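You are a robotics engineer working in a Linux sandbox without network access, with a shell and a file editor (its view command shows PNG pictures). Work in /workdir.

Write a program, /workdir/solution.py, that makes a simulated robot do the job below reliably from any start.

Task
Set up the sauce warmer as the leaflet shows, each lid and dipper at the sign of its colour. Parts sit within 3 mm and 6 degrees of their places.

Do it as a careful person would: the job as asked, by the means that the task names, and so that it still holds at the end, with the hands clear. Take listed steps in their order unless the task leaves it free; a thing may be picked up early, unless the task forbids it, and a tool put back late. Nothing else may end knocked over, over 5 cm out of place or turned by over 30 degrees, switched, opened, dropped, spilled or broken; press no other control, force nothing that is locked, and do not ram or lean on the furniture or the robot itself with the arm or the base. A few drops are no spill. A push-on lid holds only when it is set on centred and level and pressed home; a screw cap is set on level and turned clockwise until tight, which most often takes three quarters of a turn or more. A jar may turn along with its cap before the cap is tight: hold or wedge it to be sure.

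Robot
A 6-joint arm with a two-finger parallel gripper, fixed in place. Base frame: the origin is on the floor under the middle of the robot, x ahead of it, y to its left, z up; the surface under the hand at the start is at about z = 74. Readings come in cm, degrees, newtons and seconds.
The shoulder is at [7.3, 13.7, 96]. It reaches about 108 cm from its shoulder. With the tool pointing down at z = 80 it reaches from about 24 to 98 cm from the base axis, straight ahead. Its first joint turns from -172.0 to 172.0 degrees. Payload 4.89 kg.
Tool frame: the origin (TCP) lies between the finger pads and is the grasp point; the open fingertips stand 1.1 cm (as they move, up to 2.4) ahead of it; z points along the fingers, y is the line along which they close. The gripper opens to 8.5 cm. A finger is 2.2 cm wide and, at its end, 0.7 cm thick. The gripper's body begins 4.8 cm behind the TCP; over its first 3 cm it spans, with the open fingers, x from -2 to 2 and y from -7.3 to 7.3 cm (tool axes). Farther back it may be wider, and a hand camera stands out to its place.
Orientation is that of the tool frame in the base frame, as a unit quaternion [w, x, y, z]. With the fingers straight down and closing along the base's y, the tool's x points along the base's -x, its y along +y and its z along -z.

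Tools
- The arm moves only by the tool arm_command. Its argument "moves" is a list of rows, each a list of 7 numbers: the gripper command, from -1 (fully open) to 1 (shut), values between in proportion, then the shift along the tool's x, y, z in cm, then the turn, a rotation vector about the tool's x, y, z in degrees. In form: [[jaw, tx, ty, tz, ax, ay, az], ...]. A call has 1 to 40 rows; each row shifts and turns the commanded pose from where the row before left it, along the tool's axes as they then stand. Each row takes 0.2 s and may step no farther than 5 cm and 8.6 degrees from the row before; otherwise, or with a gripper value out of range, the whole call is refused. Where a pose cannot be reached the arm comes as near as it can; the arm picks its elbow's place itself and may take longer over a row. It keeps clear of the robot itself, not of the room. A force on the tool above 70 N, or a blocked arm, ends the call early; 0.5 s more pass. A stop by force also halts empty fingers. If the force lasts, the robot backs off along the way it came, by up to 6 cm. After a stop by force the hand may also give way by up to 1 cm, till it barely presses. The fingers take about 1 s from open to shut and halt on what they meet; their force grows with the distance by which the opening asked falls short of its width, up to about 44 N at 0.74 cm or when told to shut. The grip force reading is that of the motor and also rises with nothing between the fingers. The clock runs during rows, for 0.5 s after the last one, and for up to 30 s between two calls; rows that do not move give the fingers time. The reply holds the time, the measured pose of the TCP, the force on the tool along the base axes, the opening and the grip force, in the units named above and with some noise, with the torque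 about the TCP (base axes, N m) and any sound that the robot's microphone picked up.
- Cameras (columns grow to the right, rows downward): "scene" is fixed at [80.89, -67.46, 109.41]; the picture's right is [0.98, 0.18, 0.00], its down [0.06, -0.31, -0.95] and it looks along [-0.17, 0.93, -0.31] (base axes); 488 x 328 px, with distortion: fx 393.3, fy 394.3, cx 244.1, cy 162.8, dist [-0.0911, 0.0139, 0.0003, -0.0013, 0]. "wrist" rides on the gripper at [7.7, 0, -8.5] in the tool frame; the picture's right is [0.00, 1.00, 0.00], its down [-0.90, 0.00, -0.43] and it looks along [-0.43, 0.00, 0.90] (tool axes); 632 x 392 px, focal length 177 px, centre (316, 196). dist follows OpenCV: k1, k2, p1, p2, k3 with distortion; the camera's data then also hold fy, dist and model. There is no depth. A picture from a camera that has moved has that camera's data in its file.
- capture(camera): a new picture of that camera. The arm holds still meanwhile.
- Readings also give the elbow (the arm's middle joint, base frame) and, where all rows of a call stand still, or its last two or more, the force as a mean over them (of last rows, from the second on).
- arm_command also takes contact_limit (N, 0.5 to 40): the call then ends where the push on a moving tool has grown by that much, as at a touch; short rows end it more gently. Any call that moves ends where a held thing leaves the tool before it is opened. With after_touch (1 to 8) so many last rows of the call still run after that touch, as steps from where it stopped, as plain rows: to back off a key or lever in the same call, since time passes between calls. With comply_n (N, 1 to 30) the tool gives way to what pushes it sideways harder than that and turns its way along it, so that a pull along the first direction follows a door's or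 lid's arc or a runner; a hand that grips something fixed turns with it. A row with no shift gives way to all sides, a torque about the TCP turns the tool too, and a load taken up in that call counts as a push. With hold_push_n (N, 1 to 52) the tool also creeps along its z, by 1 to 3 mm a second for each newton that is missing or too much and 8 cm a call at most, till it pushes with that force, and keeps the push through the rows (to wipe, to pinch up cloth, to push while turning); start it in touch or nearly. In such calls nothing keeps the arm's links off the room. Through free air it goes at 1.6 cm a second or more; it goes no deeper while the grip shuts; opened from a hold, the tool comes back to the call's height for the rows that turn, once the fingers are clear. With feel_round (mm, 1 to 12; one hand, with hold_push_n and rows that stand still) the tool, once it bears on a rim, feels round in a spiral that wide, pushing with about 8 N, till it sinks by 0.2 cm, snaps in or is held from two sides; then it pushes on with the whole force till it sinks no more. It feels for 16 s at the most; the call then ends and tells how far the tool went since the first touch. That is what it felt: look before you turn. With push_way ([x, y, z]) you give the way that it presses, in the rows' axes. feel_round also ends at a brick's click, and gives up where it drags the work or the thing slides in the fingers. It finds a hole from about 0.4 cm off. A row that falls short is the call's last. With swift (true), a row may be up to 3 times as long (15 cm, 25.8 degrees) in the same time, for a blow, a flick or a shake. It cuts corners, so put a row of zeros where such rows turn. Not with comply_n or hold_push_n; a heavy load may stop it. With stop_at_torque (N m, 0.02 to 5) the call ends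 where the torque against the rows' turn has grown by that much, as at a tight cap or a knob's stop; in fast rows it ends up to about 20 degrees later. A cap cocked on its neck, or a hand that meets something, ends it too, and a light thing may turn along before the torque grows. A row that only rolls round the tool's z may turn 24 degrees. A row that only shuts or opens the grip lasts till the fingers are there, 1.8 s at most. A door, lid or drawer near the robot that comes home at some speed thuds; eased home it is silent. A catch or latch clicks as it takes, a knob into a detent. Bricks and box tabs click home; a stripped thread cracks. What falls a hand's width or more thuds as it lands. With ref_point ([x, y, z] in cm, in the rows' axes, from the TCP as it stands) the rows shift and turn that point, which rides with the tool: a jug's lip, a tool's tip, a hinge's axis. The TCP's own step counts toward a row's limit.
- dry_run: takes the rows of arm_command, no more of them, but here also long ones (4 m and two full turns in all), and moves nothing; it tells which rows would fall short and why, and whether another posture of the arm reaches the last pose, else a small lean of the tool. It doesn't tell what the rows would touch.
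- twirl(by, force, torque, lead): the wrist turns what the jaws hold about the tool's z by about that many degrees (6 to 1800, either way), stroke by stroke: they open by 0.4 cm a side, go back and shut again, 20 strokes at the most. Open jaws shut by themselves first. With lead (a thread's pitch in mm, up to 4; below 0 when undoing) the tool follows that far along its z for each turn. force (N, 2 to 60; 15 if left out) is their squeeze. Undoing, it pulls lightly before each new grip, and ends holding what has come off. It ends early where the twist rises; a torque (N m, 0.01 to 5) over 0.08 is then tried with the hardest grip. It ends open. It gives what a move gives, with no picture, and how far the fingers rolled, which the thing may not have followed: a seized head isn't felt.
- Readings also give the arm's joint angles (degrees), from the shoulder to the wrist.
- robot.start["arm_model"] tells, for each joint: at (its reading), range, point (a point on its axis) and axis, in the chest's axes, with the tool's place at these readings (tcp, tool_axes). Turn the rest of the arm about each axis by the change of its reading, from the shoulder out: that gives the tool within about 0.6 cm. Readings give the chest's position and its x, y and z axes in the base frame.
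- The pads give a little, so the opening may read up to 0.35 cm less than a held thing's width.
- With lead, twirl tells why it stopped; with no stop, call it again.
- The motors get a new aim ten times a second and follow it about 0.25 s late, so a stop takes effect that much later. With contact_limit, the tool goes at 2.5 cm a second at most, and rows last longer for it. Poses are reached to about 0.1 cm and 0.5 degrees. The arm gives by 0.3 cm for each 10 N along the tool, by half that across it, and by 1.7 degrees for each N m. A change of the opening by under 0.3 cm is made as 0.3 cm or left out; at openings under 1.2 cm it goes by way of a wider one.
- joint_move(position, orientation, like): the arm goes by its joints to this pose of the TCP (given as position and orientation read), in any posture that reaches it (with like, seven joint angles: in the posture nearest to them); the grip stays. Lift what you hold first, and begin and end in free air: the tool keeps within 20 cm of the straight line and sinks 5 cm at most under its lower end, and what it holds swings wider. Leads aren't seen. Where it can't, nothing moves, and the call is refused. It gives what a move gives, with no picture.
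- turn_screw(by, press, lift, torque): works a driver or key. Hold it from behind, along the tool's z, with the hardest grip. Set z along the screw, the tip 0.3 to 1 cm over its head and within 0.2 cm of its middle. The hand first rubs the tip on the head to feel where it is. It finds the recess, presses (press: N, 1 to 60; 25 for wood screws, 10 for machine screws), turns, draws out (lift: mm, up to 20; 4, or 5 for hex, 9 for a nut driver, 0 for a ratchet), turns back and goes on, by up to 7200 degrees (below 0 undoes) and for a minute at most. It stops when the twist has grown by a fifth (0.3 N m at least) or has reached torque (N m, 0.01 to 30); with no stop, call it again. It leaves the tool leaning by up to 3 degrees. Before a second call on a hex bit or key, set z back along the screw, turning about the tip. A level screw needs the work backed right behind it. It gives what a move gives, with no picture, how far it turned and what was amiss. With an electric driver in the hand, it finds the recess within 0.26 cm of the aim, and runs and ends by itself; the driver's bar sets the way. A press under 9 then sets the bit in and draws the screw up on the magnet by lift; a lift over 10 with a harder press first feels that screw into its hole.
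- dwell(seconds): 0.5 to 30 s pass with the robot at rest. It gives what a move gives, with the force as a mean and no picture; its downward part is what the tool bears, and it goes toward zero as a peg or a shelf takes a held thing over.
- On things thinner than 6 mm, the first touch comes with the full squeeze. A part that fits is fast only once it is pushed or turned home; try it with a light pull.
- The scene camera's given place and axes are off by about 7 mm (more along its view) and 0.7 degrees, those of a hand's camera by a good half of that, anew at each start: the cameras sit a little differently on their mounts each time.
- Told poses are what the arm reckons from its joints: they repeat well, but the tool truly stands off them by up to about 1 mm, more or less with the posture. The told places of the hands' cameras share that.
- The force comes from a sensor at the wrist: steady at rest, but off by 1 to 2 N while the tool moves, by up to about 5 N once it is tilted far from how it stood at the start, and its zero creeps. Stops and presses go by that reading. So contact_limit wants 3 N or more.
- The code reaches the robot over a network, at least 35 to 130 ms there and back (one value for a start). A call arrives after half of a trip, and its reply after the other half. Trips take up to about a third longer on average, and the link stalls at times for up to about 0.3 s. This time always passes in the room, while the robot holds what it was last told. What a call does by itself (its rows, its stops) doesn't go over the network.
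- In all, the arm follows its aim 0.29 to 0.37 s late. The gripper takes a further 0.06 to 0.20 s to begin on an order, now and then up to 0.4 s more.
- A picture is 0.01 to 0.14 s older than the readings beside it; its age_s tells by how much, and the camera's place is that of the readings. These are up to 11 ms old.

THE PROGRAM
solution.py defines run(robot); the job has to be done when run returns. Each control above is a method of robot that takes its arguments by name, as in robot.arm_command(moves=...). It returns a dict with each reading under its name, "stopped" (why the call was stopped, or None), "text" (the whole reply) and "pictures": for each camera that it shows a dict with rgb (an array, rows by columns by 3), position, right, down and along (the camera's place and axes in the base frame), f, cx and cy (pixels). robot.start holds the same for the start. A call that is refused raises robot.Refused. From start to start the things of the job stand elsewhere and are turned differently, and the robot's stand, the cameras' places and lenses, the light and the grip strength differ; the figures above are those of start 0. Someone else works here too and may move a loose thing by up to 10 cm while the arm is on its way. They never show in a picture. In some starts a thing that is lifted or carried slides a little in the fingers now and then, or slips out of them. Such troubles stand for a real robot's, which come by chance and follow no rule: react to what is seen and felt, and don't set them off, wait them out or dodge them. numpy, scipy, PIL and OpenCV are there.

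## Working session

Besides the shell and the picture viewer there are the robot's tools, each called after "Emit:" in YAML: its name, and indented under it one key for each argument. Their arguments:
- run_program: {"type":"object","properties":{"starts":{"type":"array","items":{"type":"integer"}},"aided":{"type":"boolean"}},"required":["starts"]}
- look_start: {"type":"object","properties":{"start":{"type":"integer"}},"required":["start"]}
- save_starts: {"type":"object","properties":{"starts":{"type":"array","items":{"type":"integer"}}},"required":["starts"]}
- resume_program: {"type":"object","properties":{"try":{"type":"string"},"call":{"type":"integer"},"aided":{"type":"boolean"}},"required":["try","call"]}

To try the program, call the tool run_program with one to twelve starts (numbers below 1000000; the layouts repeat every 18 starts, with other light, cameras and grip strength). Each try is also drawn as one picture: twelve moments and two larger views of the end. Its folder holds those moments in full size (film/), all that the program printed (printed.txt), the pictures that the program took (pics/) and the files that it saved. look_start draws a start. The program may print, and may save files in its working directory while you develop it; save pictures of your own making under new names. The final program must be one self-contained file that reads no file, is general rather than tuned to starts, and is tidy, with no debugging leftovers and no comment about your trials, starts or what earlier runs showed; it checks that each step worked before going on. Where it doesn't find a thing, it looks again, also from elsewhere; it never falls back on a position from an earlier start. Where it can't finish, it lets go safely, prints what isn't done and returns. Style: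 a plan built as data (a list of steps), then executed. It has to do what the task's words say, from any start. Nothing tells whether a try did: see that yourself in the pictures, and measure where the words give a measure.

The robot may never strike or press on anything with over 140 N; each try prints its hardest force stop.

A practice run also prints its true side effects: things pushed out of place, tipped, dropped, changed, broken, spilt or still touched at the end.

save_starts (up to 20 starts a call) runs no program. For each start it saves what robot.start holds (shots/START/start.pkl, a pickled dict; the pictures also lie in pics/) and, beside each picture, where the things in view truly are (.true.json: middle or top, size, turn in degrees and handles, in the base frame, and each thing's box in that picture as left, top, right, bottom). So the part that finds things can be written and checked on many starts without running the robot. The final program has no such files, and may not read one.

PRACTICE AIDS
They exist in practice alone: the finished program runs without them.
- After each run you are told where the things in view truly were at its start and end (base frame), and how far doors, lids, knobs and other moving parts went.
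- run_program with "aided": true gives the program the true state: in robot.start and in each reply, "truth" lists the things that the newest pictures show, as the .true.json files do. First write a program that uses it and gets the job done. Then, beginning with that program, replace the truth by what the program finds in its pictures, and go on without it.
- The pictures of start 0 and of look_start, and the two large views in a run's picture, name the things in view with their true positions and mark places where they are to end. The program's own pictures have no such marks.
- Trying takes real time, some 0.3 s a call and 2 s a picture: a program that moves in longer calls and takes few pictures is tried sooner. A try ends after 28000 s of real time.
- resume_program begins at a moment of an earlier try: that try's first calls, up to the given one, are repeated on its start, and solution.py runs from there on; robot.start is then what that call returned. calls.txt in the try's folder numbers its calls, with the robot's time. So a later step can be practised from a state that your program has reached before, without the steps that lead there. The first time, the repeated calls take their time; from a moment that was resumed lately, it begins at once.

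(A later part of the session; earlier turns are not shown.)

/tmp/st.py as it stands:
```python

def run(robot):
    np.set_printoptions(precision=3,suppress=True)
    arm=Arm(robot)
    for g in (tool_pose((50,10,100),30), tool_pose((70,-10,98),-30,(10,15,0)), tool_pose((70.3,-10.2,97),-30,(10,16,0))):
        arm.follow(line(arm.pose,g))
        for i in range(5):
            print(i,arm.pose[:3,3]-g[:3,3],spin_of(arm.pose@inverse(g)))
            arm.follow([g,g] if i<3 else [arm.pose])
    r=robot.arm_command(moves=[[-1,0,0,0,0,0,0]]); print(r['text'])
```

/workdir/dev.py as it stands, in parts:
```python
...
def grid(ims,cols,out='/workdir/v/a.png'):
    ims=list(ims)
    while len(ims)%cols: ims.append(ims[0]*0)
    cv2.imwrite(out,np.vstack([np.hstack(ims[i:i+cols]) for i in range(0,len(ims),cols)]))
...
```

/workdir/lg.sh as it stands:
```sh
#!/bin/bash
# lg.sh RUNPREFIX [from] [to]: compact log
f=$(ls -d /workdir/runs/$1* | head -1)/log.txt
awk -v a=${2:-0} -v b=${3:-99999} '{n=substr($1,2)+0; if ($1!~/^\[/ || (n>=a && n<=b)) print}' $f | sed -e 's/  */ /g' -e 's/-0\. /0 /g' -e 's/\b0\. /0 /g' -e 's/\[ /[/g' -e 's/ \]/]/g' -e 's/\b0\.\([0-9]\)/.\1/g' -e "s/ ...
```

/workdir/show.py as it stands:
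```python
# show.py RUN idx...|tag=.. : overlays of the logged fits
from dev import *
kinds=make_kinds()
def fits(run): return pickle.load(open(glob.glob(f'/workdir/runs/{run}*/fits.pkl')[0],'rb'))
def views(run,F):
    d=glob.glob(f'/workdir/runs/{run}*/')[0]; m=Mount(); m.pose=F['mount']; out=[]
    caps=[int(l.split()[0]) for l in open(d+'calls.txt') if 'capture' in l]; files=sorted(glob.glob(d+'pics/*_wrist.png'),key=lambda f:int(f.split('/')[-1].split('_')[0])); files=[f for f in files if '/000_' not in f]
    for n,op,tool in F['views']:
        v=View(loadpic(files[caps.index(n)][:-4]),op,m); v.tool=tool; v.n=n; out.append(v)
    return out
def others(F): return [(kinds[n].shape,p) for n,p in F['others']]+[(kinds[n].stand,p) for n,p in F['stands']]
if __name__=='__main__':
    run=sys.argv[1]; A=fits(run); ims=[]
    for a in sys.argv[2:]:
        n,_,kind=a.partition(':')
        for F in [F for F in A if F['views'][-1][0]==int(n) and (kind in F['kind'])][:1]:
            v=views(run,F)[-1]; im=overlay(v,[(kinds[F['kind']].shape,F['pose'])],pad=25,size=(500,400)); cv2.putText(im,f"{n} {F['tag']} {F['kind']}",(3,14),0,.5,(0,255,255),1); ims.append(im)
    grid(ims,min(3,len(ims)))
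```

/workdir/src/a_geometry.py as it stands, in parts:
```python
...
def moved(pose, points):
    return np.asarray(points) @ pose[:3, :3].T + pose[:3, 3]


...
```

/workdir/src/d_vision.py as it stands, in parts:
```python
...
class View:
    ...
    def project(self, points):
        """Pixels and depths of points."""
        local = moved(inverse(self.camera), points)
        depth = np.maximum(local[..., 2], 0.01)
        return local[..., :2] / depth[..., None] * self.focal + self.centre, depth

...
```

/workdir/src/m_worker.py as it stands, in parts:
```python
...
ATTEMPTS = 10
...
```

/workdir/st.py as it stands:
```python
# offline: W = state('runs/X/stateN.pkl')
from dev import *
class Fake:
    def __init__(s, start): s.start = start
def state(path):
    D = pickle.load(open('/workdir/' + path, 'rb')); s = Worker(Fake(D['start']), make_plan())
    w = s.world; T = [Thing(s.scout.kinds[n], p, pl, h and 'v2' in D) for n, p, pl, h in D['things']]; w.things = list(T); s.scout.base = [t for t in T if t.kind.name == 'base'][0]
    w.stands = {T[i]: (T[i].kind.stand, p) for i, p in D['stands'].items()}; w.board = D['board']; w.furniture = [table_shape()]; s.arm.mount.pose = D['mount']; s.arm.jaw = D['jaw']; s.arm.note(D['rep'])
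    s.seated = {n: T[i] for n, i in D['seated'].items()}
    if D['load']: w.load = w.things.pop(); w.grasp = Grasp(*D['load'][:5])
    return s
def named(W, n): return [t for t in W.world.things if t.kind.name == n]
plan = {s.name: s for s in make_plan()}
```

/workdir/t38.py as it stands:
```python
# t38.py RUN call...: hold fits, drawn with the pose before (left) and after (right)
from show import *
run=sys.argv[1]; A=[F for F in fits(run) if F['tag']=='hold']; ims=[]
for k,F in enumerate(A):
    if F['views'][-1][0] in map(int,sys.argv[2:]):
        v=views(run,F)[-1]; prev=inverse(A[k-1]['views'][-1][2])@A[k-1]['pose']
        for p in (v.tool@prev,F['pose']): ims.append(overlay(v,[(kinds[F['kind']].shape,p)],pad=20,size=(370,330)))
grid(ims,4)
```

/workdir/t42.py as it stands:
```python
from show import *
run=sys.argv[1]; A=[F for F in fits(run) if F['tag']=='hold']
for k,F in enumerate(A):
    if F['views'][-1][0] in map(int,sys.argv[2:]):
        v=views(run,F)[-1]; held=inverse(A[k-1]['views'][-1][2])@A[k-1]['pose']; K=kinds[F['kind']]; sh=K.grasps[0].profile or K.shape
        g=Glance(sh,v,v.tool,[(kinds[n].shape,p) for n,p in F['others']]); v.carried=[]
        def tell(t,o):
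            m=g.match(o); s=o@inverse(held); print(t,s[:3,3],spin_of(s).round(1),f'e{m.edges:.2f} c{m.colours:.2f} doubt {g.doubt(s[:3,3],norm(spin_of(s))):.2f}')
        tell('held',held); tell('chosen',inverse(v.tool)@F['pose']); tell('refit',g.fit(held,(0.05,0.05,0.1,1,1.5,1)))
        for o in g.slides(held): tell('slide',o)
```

```bash
cd /workdir; python3 t38.py 038_start29 313 315; python3 t42.py 038_start29 313; cp v/a.png v/b.png; cat > t44.py <<'E'
# t44.py RUN call...: all views of an 'exam' fit, without and with overlay
from show import *
run=sys.argv[1]; ims=[]
for F in fits(run):
    if F['tag']=='exam' and F['views'][-1][0] in map(int,sys.argv[2:]):
        for i,v in enumerate(views(run,F)[-3:]):
            sh=kinds[F['kind']].shape; uv=v.project(moved(F['pose'],sh.outline))[0]; l,t=np.maximum(uv.min(0)-10,0).astype(int); r,b=(uv.max(0)+10).astype(int)
            im=v.rgb[t:b,l:r,::-1]; s=240/max(im.shape[:2]); im=cv2.resize(im,None,fx=s,fy=s,interpolation=cv2.INTER_CUBIC); o=np.zeros((240,240,3),np.uint8); o[:im.shape[0],:im.shape[1]]=im[:240,:240]; ims.append(o)
grid(ims,6)
E
python3 t44.py 038_start25 104 156 226 259 328 354
```

```text
held [0. 0. 0.] [0. 0. 0.] e0.55 c1.00 doubt 0.03
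chosen [ 0.   -0.    0.83] [ 0.  -3.2  0.1] e0.65 c1.00 doubt 0.09
refit [0.   0.   0.04] [-0.1  0.1  0.1] e0.56 c1.00 doubt 0.04
slide [ 0.   -0.    0.83] [ 0.  -3.2  0.1] e0.65 c1.00 doubt 0.09
slide [0.22 0.   1.95] [-0.3 -5.7  0.3] e0.55 c1.00 doubt 0.14
slide [0.   0.01 0.71] [ -0.4 -11.3  -0.1] e0.31 c1.00 doubt 0.11
```

View /workdir/v/b.png

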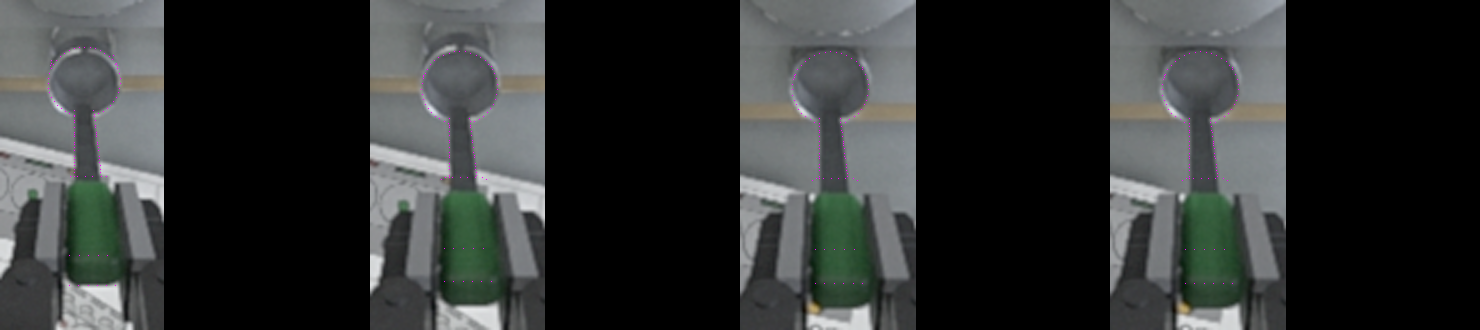

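View /workdir/v/a.png

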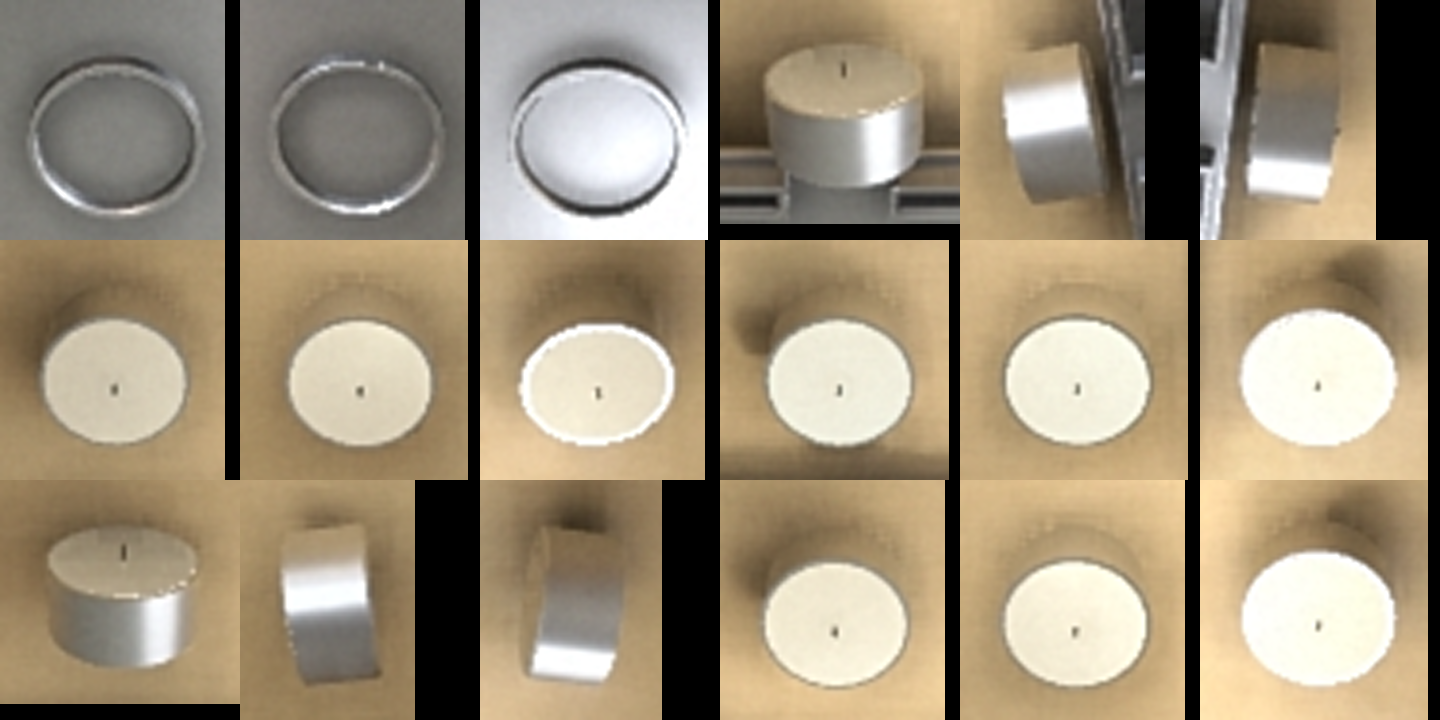

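```bash
cd /workdir; ls runs/038_start29/state* | tr '\n' ' '; cat t16.py; cat pic.py; python3 pic.py 038_start29 2 1 326 329 332 353
```

```text
runs/038_start29/state114.pkl runs/038_start29/state134.pkl runs/038_start29/state155.pkl runs/038_start29/state177.pkl runs/038_start29/state194.pkl runs/038_start29/state211.pkl runs/038_start29/state228.pkl runs/038_start29/state245.pkl runs/038_start29/state262.pkl runs/038_start29/state283.pkl runs/038_start29/state300.pkl runs/038_start29/state332.pkl runs/038_start29/state353.pkl runs/038_start29/state374.pkl runs/038_start29/state395.pkl runs/038_start29/state416.pkl runs/038_start29/state437.pkl runs/038_start29/state458.pkl runs/038_start29/state479.pkl runs/038_start29/state500.pkl runs/038_start29/state51.pkl runs/038_start29/state72.pkl runs/038_start29/state91.pkl from st import *
import time
def describe(W,T,name):
    w=W.world; g=T.grasp; a,b=T.source@g.tool,T.goal@g.tool; up=T.thing.kind.entry+.5
    cam=moved(inverse(W.scout.base.pose),moved(b,CAMERA_IN_TOOL[:3,3]))-moved(inverse(W.scout.base.pose),b[:3,3])
    return f"{name:14s} cost {T.cost:.1f} w{g.width} lean {angle_between(a[:3,2],-Z):.0f}/{angle_between(b[:3,2],-Z):.0f} clr {w.pick_clearance(T.thing,g,T.source):.1f}/{w.place_clearance(T.thing,g,T.goal):.1f} hid {w.hidden(T.thing,raised(T.goal,up),g):.2f} cam {cam[:2].round()}"
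def simulate(W,verbose=True):
    w=W.world; near=W.arm.pose; bad=[]
    for step in W.plan:
        if W.is_done(step): continue
        for k in range(4):
            t0=time.time(); kind=W.scout.kinds[step.kind]; things=[W.seated[step.name]] if step.name in W.seated else [t for t in w.things if t.kind is kind and t not in W.seated.values()]; goals=kind.equivalents(W.seat(step))
            T=w.next_move(things,goals,near); direct=T and any(T.goal is g for g in goals)
            if T is None: print(step.name,'NO GRASP'); return
            t1=time.time(); d=describe(W,T,step.name+('' if direct else '*')); g=T.grasp; far=way_in(T.source,g)[0]
            r1=next(w.routes(near,far,g.opening,w.obstacles()),None); w.things.remove(T.thing); w.load,w.grasp=T.thing,g
            s,e=way_out(kind.shape,T.source,g)[-1],raised(T.goal@g.tool,kind.entry*bool(direct)+2); r2=next(w.routes(s,e,g.width,w.obstacles(),w.carried),None)
            low=[moved(p@w.carried[1],kind.shape.outline)[:,2].min()-75 for p in r2] if r2 else [0]
            if verbose or T.cost>4 or not(r1 and r2) or not direct: print(d,'route',r1 and len(r1),r2 and len(r2),f'h {np.median(low):.0f}/{max(low):.0f} {t1-t0:.1f}s {time.time()-t1:.1f}s')
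            w.load=None; w.things.append(T.thing); T.thing.pose=T.goal; near=T.goal@g.tool@shift(0,0,-6)
            if direct: T.thing.place=inverse(W.scout.base.pose)@T.goal; W.seated[step.name]=T.thing; break
if __name__=='__main__':
    for a in sys.argv[1:]: simulate(state(a))
# pic.py RUN cols scale call...: montage of the wrist pictures taken at these calls
import sys,glob,cv2,numpy as np
d=glob.glob(f'/workdir/runs/{sys.argv[1]}*/')[0]; cols,s=int(sys.argv[2]),float(sys.argv[3])
caps=[int(l.split()[0]) for l in open(d+'calls.txt') if 'capture' in l]; files=sorted((f for f in glob.glob(d+'pics/*_wrist.png') if '/000_' not in f),key=lambda f:int(f.split('/')[-1].split('_')[0])); caps=caps[-len(files):]
ims=[]
for n in map(int,sys.argv[4:]):
    i=int(np.argmin(abs(np.array(caps)-n))); im=cv2.resize((255*(cv2.imread(files[i])/255.)**.8).astype(np.uint8),None,fx=s,fy=s,interpolation=cv2.INTER_AREA if s<1 else cv2.INTER_CUBIC); cv2.putText(im,str(caps[i]),(3,14),0,.5,(0,255,255),1); ims.append(im)
while len(ims)%cols: ims.append(ims[0]*0)
cv2.imwrite('/workdir/v/a.png',np.vstack([np.hstack(ims[i:i+cols]) for i in range(0,len(ims),cols)]))
```

View /workdir/v/a.png

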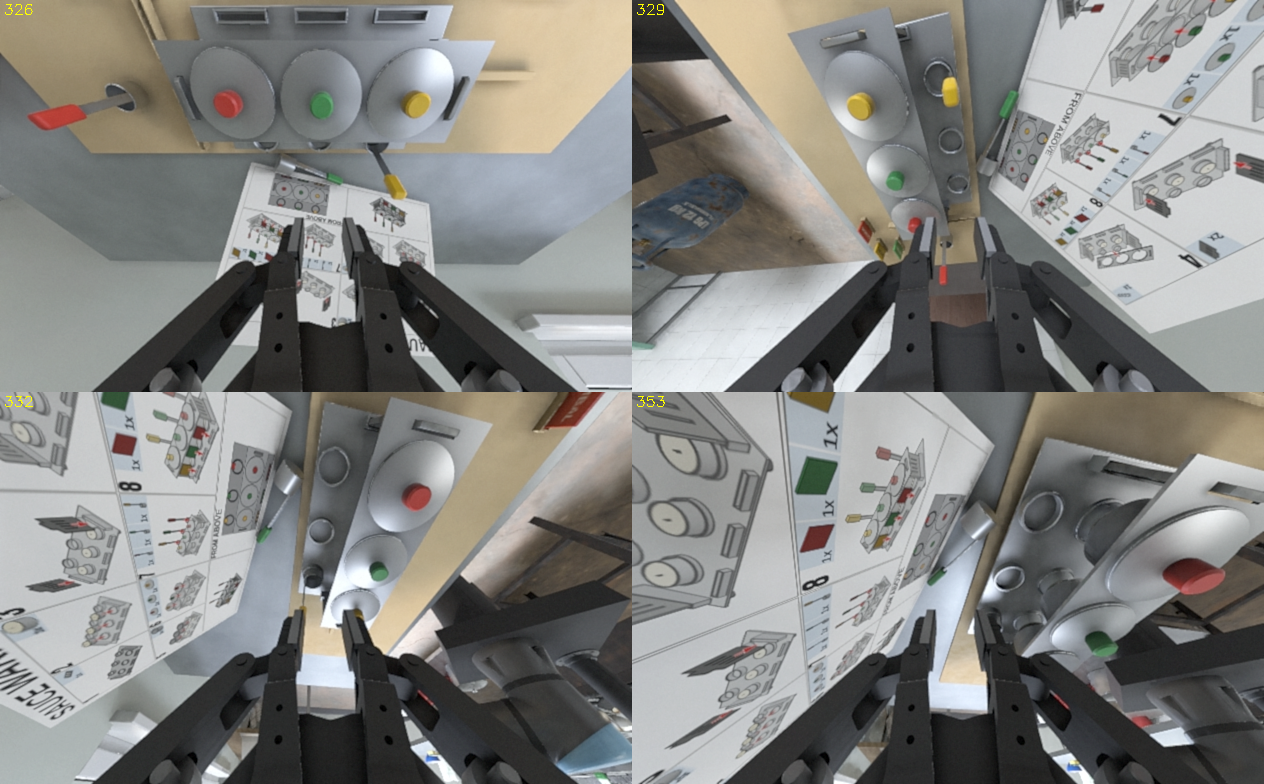

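```bash
cd /workdir
for s in 22 23 26 30 31 33; do echo == $s; ./lg.sh 038_start$s | grep "TROUBLE\|SLID\|found again\|examine\|home False\|DRY\|LEFT\|SITS.*False" | cut -c1-140; done; ./lg.sh 038_start31 | grep "SITS.*\(pot\|lid\)" | head -6;  ./lg.sh 038_start30 168 205 | head -20
```

```text
== 22
[65] home False [.02 .02 .39] stopped
[70] home False [.01 -.02 .38] stopped
[125] home False [.02 .02 1.88] stopped
[163] SLID w1.37 e0.79 c1.0 s0.2 [.01 .03 .42] [.2 -.4 -.3] 
[317] SLID w1.22 e0.71 c1.0 s0.3 [.24 .17 .06] [-.6 1.1 .2] | true [.05 .07 -.02] tilt 1
[365] SLID w5.21 e0.81 c1.0 s0.5 [.23 -.01 -.08] [.1 3.7 .1] | true [-.05 -.08 -.14] tilt 2
[401] home False [.03 -.04 1.19] stopped
== 23
[10] DRY would fall short: row 13, 14, 15, 16, 17 (row 13: the arm would meet the robot's body; short by .7 
[11] DRY would fall short: row 13, 14, 15, 16, 17 (row 13: the arm would meet the robot's body; short by .4 
[12] DRY would fall short: row 17, 18, 19, 20 (row 17: the arm would meet the robot's body; short by 5.9 cm a
[13] DRY would fall short: row 18, 19, 20, 21, 22 (row 18: the arm would meet the robot's body; short by .4 
[14] DRY would fall short: row 19, 20, 21, 22 (row 19: the arm would meet the robot's body; short by 6.0 cm a
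[15] DRY would fall short: row 16, 17, 18, 19 (row 16: the arm would meet the robot's body; short by 5.5 cm a
[16] DRY would fall short: row 19, 20, 21, 22 (row 19: the arm would meet the robot's body; short by 5.3 cm a
[17] DRY would fall short: row 21, 22, 23, 24 (row 21: the arm would meet the robot's body; short by 5.5 cm a
[126] home False [.07 0 1.74] stopped
[163] SLID w1.41 e0.80 c1.0 s0.2 [-.04 .08 .35] [-.1 0 -.1] 
[210] SLID w8.40 e0.58 c1.0 s0.5 [-.01 .02 .15] [-.4 -.8 0] | true [.15 .02 -.19] tilt 1
[266] SLID w2.21 e0.54 c1.0 s0.4 [-.04 -.01 -.12] [.2 .3 0] | true [.06 .1 -.24] tilt 1
[367] SLID w5.20 e0.78 c1.0 s0.5 [.23 -.05 .1] [.3 2.6 .1] | true [0 .01 -.17] tilt 1
[370] home False [.03 .01 .54] stopped
[412] SLID w5.20 e0.69 c1.0 s0.4 [.22 .06 -.05] [-.5 2.8 -.3] | true [.1 .11 -.3] tilt 1
== 26
[84] home False [.01 .05 .45] stopped
[109] home False [.01 .01 .39] stopped
[161] SLID w1.36 e0.88 c1.0 s0.2 [-.04 .08 .35] [0 0 -.2] 
[349] SLID w5.20 e0.78 c1.0 s0.4 [-.25 -.1 .04] [.9 -1.7 -.1] | true [-.05 -.05 -.22] tilt 0
[356] home False [.03 .14 .95] stopped
[361] home False [-.02 -.04 1.22] stopped
[401] home False [-.01 .06 1.01] stopped
== 30
[85] home False [.03 .04 .5] stopped
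[128] home False [-.01 -.05 1.81] stopped
[133] home False [.02 -.08 1.82] stopped
[168] SLID w1.39 e0.79 c1.0 s0.2 [-.05 .04 .37] [-.4 .3 -.3] 
[189] TROUBLE the fingers did not close on it as they should [-39.1 -12.6 11.4]
[210] examine pot True e0.69 c1.0 s1.5 [.01 -.04 0] [0 0 -0.] | true [-.05 .04 -.25] tilt 0
[210] found again pot [-39.1 -12.6 2.6] -> [-32.5 -9.8 2.6] tilt 0
[218] SLID w8.32 e0.70 c1.0 s0.5 [-.33 .01 0] [-.1 -1. 0] | true [.05 .08 -.18] tilt 0
[335] SLID w1.59 e0.57 c1.0 s0.3 [-.36 .06 -.36] [-.2 -1.5 .3] | true [.11 .01 -.21] tilt 0
[340] SLID w1.59 e0.51 c1.0 s0.3 [-.13 -.23 .02] [.9 -.6 -.1] | true [-.03 -.16 -.27] tilt 1
[344] home False [.02 0 .71] stopped
[366] SLID w1.59 e0.59 c1.0 s0.3 [-.48 -.04 -.02] [.2 -2.1 0] | true [-.02 -.1 -.35] tilt 0
[373] home False [.02 -.05 1.17] stopped
[382] home False [.03 .06 .84] stopped
[405] home False [-.01 -.12 1.06] stopped
[429] SLID w5.19 e0.63 c1.0 s0.4 [.19 .01 .01] [-.1 2.2 .1] | true [.02 -.05 -.19] tilt 1
[448] SLID w5.19 e0.54 c1.0 s0.4 [.1 0 -.14] [0 2.3 -.2] | true [-.01 -.05 -.41] tilt 3
[454] home False [0 -.07 1.11] stopped
[464] home False [.05 .01 1.1] stopped
[477] SLID w5.19 e0.65 c1.0 s0.4 [-.34 -.03 .05] [.3 -3.2 -.2] | true [.03 -.09 -.2] tilt 0
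[484] SLID w5.19 e0.60 c1.0 s0.4 [.37 0 -.15] [.1 4.9 -.4] | true [0 .12 -.29] tilt 3
[487] home False [-.04 0 1.22] stopped
[493] home False [.04 -.03 1.25] stopped
== 31
[65] home False [.02 .06 .5] stopped
[90] home False [.01 .04 .45] stopped
[95] home False [.01 .04 .45] stopped
[165] SLID w1.40 e0.77 c1.0 s0.2 [.02 .05 .29] [-.7 .1 .1] 
[227] SLID w8.22 e0.65 c1.0 s0.4 [-.12 .14 .09] [-1.2 -1.3 0] | true [.08 -.08 -.15] tilt 0
[303] SLID w1.19 e0.68 c1.0 s0.3 [.36 .03 -.15] [-.2 1.5 -.3] | true [-.04 .09 -.17] tilt 1
[346] home False [.17 0 .68] stopped
[350] SLID w1.19 e0.64 c1.0 s0.3 [.43 -.15 .14] [.6 1.9 -.2] | true [.04 .07 -.06] tilt 1
[369] SLID w5.21 e0.70 c1.0 s0.4 [.18 -.02 .07] [.1 2. -.1] | true [-.03 -.1 -.16] tilt 1
[410] SLID w5.21 e0.63 c1.0 s0.4 [.22 .04 -.12] [-.3 3. -.4] | true [-.03 .03 -.29] tilt 2
[412] home False [.01 -.05 1.05] stopped
[418] home False [-.01 -.05 1.1] stopped
== 33
[10] DRY would fall short: row 14, 15, 16, 17, 18 (row 14: the arm would meet the robot's body; short by 1.9 
[11] DRY would fall short: row 15, 16, 17, 18, 19 (row 15: the arm would meet the robot's body; short by 3.3 
[12] DRY would fall short: row 18, 19, 20, 21, 22 (row 18: the arm would meet the robot's body; short by 2.9 
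[13] DRY would fall short: row 20, 21, 22, 23, 24 (row 20: the arm would meet the robot's body; short by 2.3 
[14] DRY would fall short: row 20, 21, 22, 23, 24 (row 20: the arm would meet the robot's body; short by 2.4 
[15] DRY would fall short: row 17, 18, 19, 20, 21 (row 17: the arm would meet the robot's body; short by 2.0 
[16] DRY would fall short: row 20, 21, 22, 23, 24 (row 20: the arm would meet the robot's body; short by 2.1 
[17] DRY would fall short: row 23, 24, 25, 26, 27 (row 23: the arm would meet the robot's body; short by 1.6 
[164] SLID w1.40 e0.81 c1.0 s0.2 [-.01 -.02 .34] [-.3 0 -.1] 
[294] SLID w1.20 e0.61 c1.0 s0.3 [.3 .02 .01] [-.1 1.3 .2] | true [-.06 -.1 -.15] tilt 1
[359] SLID w5.20 e0.64 c1.0 s0.4 [.23 -.01 -.09] [.2 3.7 -.3] | true [-.05 -.09 -.17] tilt 3
[382] home False [-.02 -.05 1.15] stopped
[388] SLID w5.20 e0.75 c1.0 s0.4 [.19 .02 -.04] [-.2 1.7 .2] | true [.07 -.11 -.15] tilt 1
[193] SITS pot True [-.03 -.03 -.01] [.4 .3 0] | true [.07 0 -.24] tilt 0 inbase [-8.91 -1. 8.]
[214] SITS pot True [-.16 .01 -.03] [.2 0 0] | true [.08 .01 -.23] tilt 0 inbase [.14 -1.13 8.]
[233] SITS pot True [-.22 -.03 -.03] [.5 0 0] | true [.08 .09 -.23] tilt 0 inbase [9.12 -1.09 8.]
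[254] SITS yellow lid True [-.04 -.09 -.03] [.2 -.4 0] | true [.01 .06 -.28] tilt 0 inbase [-8.98 -.94 11.6]
[272] SITS green lid True [-.18 -.04 -.03] [.2 -.1 0] | true [.06 -.01 -.29] tilt 0 inbase [.14 -1.13 11.6]
[290] SITS red lid True [-.16 0 -.03] [.4 -.2 0] | true [.03 -.02 -.29] tilt 0 inbase [9.05 -1.15 11.6]
[168] SLID w1.39 e0.79 c1.0 s0.2 [-.05 .04 .37] [-.4 .3 -.3] 
[171] hold w1.39 e0.75 c1.0 s0.2 [-.03 -.06 -.06] [.1 .2 .3] 
[171] refit base True e0.54 c1.0 s0.3 [.1 .04 0] [0 0 .2]
[171] refit panel True e0.00 c1.0 s0.0 [0 0 0.] [0 0 0.]
[173] hold w1.39 e0.70 c1.0 s0.2 [0 -.01 .01] [-.1 -.1 0] 
[173] refit panel True e0.54 c1.0 s0.2 [.11 0 0] [0 0 .7]
[173] refit panel True e0.00 c1.0 s0.0 [0 0 0.] [0 0 0.]
[178] home True [-.03 .08 -.14] stopped
[181] refit plate True e0.65 c1.0 s0.3 [-.07 .04 -.07] [-.3 0 .2]
[181] SITS plate True [-.08 .04 -.07] [-.3 0 .3] 
[181] left pot: pick at [-39. -12.6 2.5] tilt 0 cost .0 w8.3 lean 0/0 clr 2.2/2.0 hid .0
[189] TROUBLE the fingers did not close on it as they should [-39.1 -12.6 11.4]
[201] search pot 7 ['e0.61 c1.0 s1.9'] 4s
```

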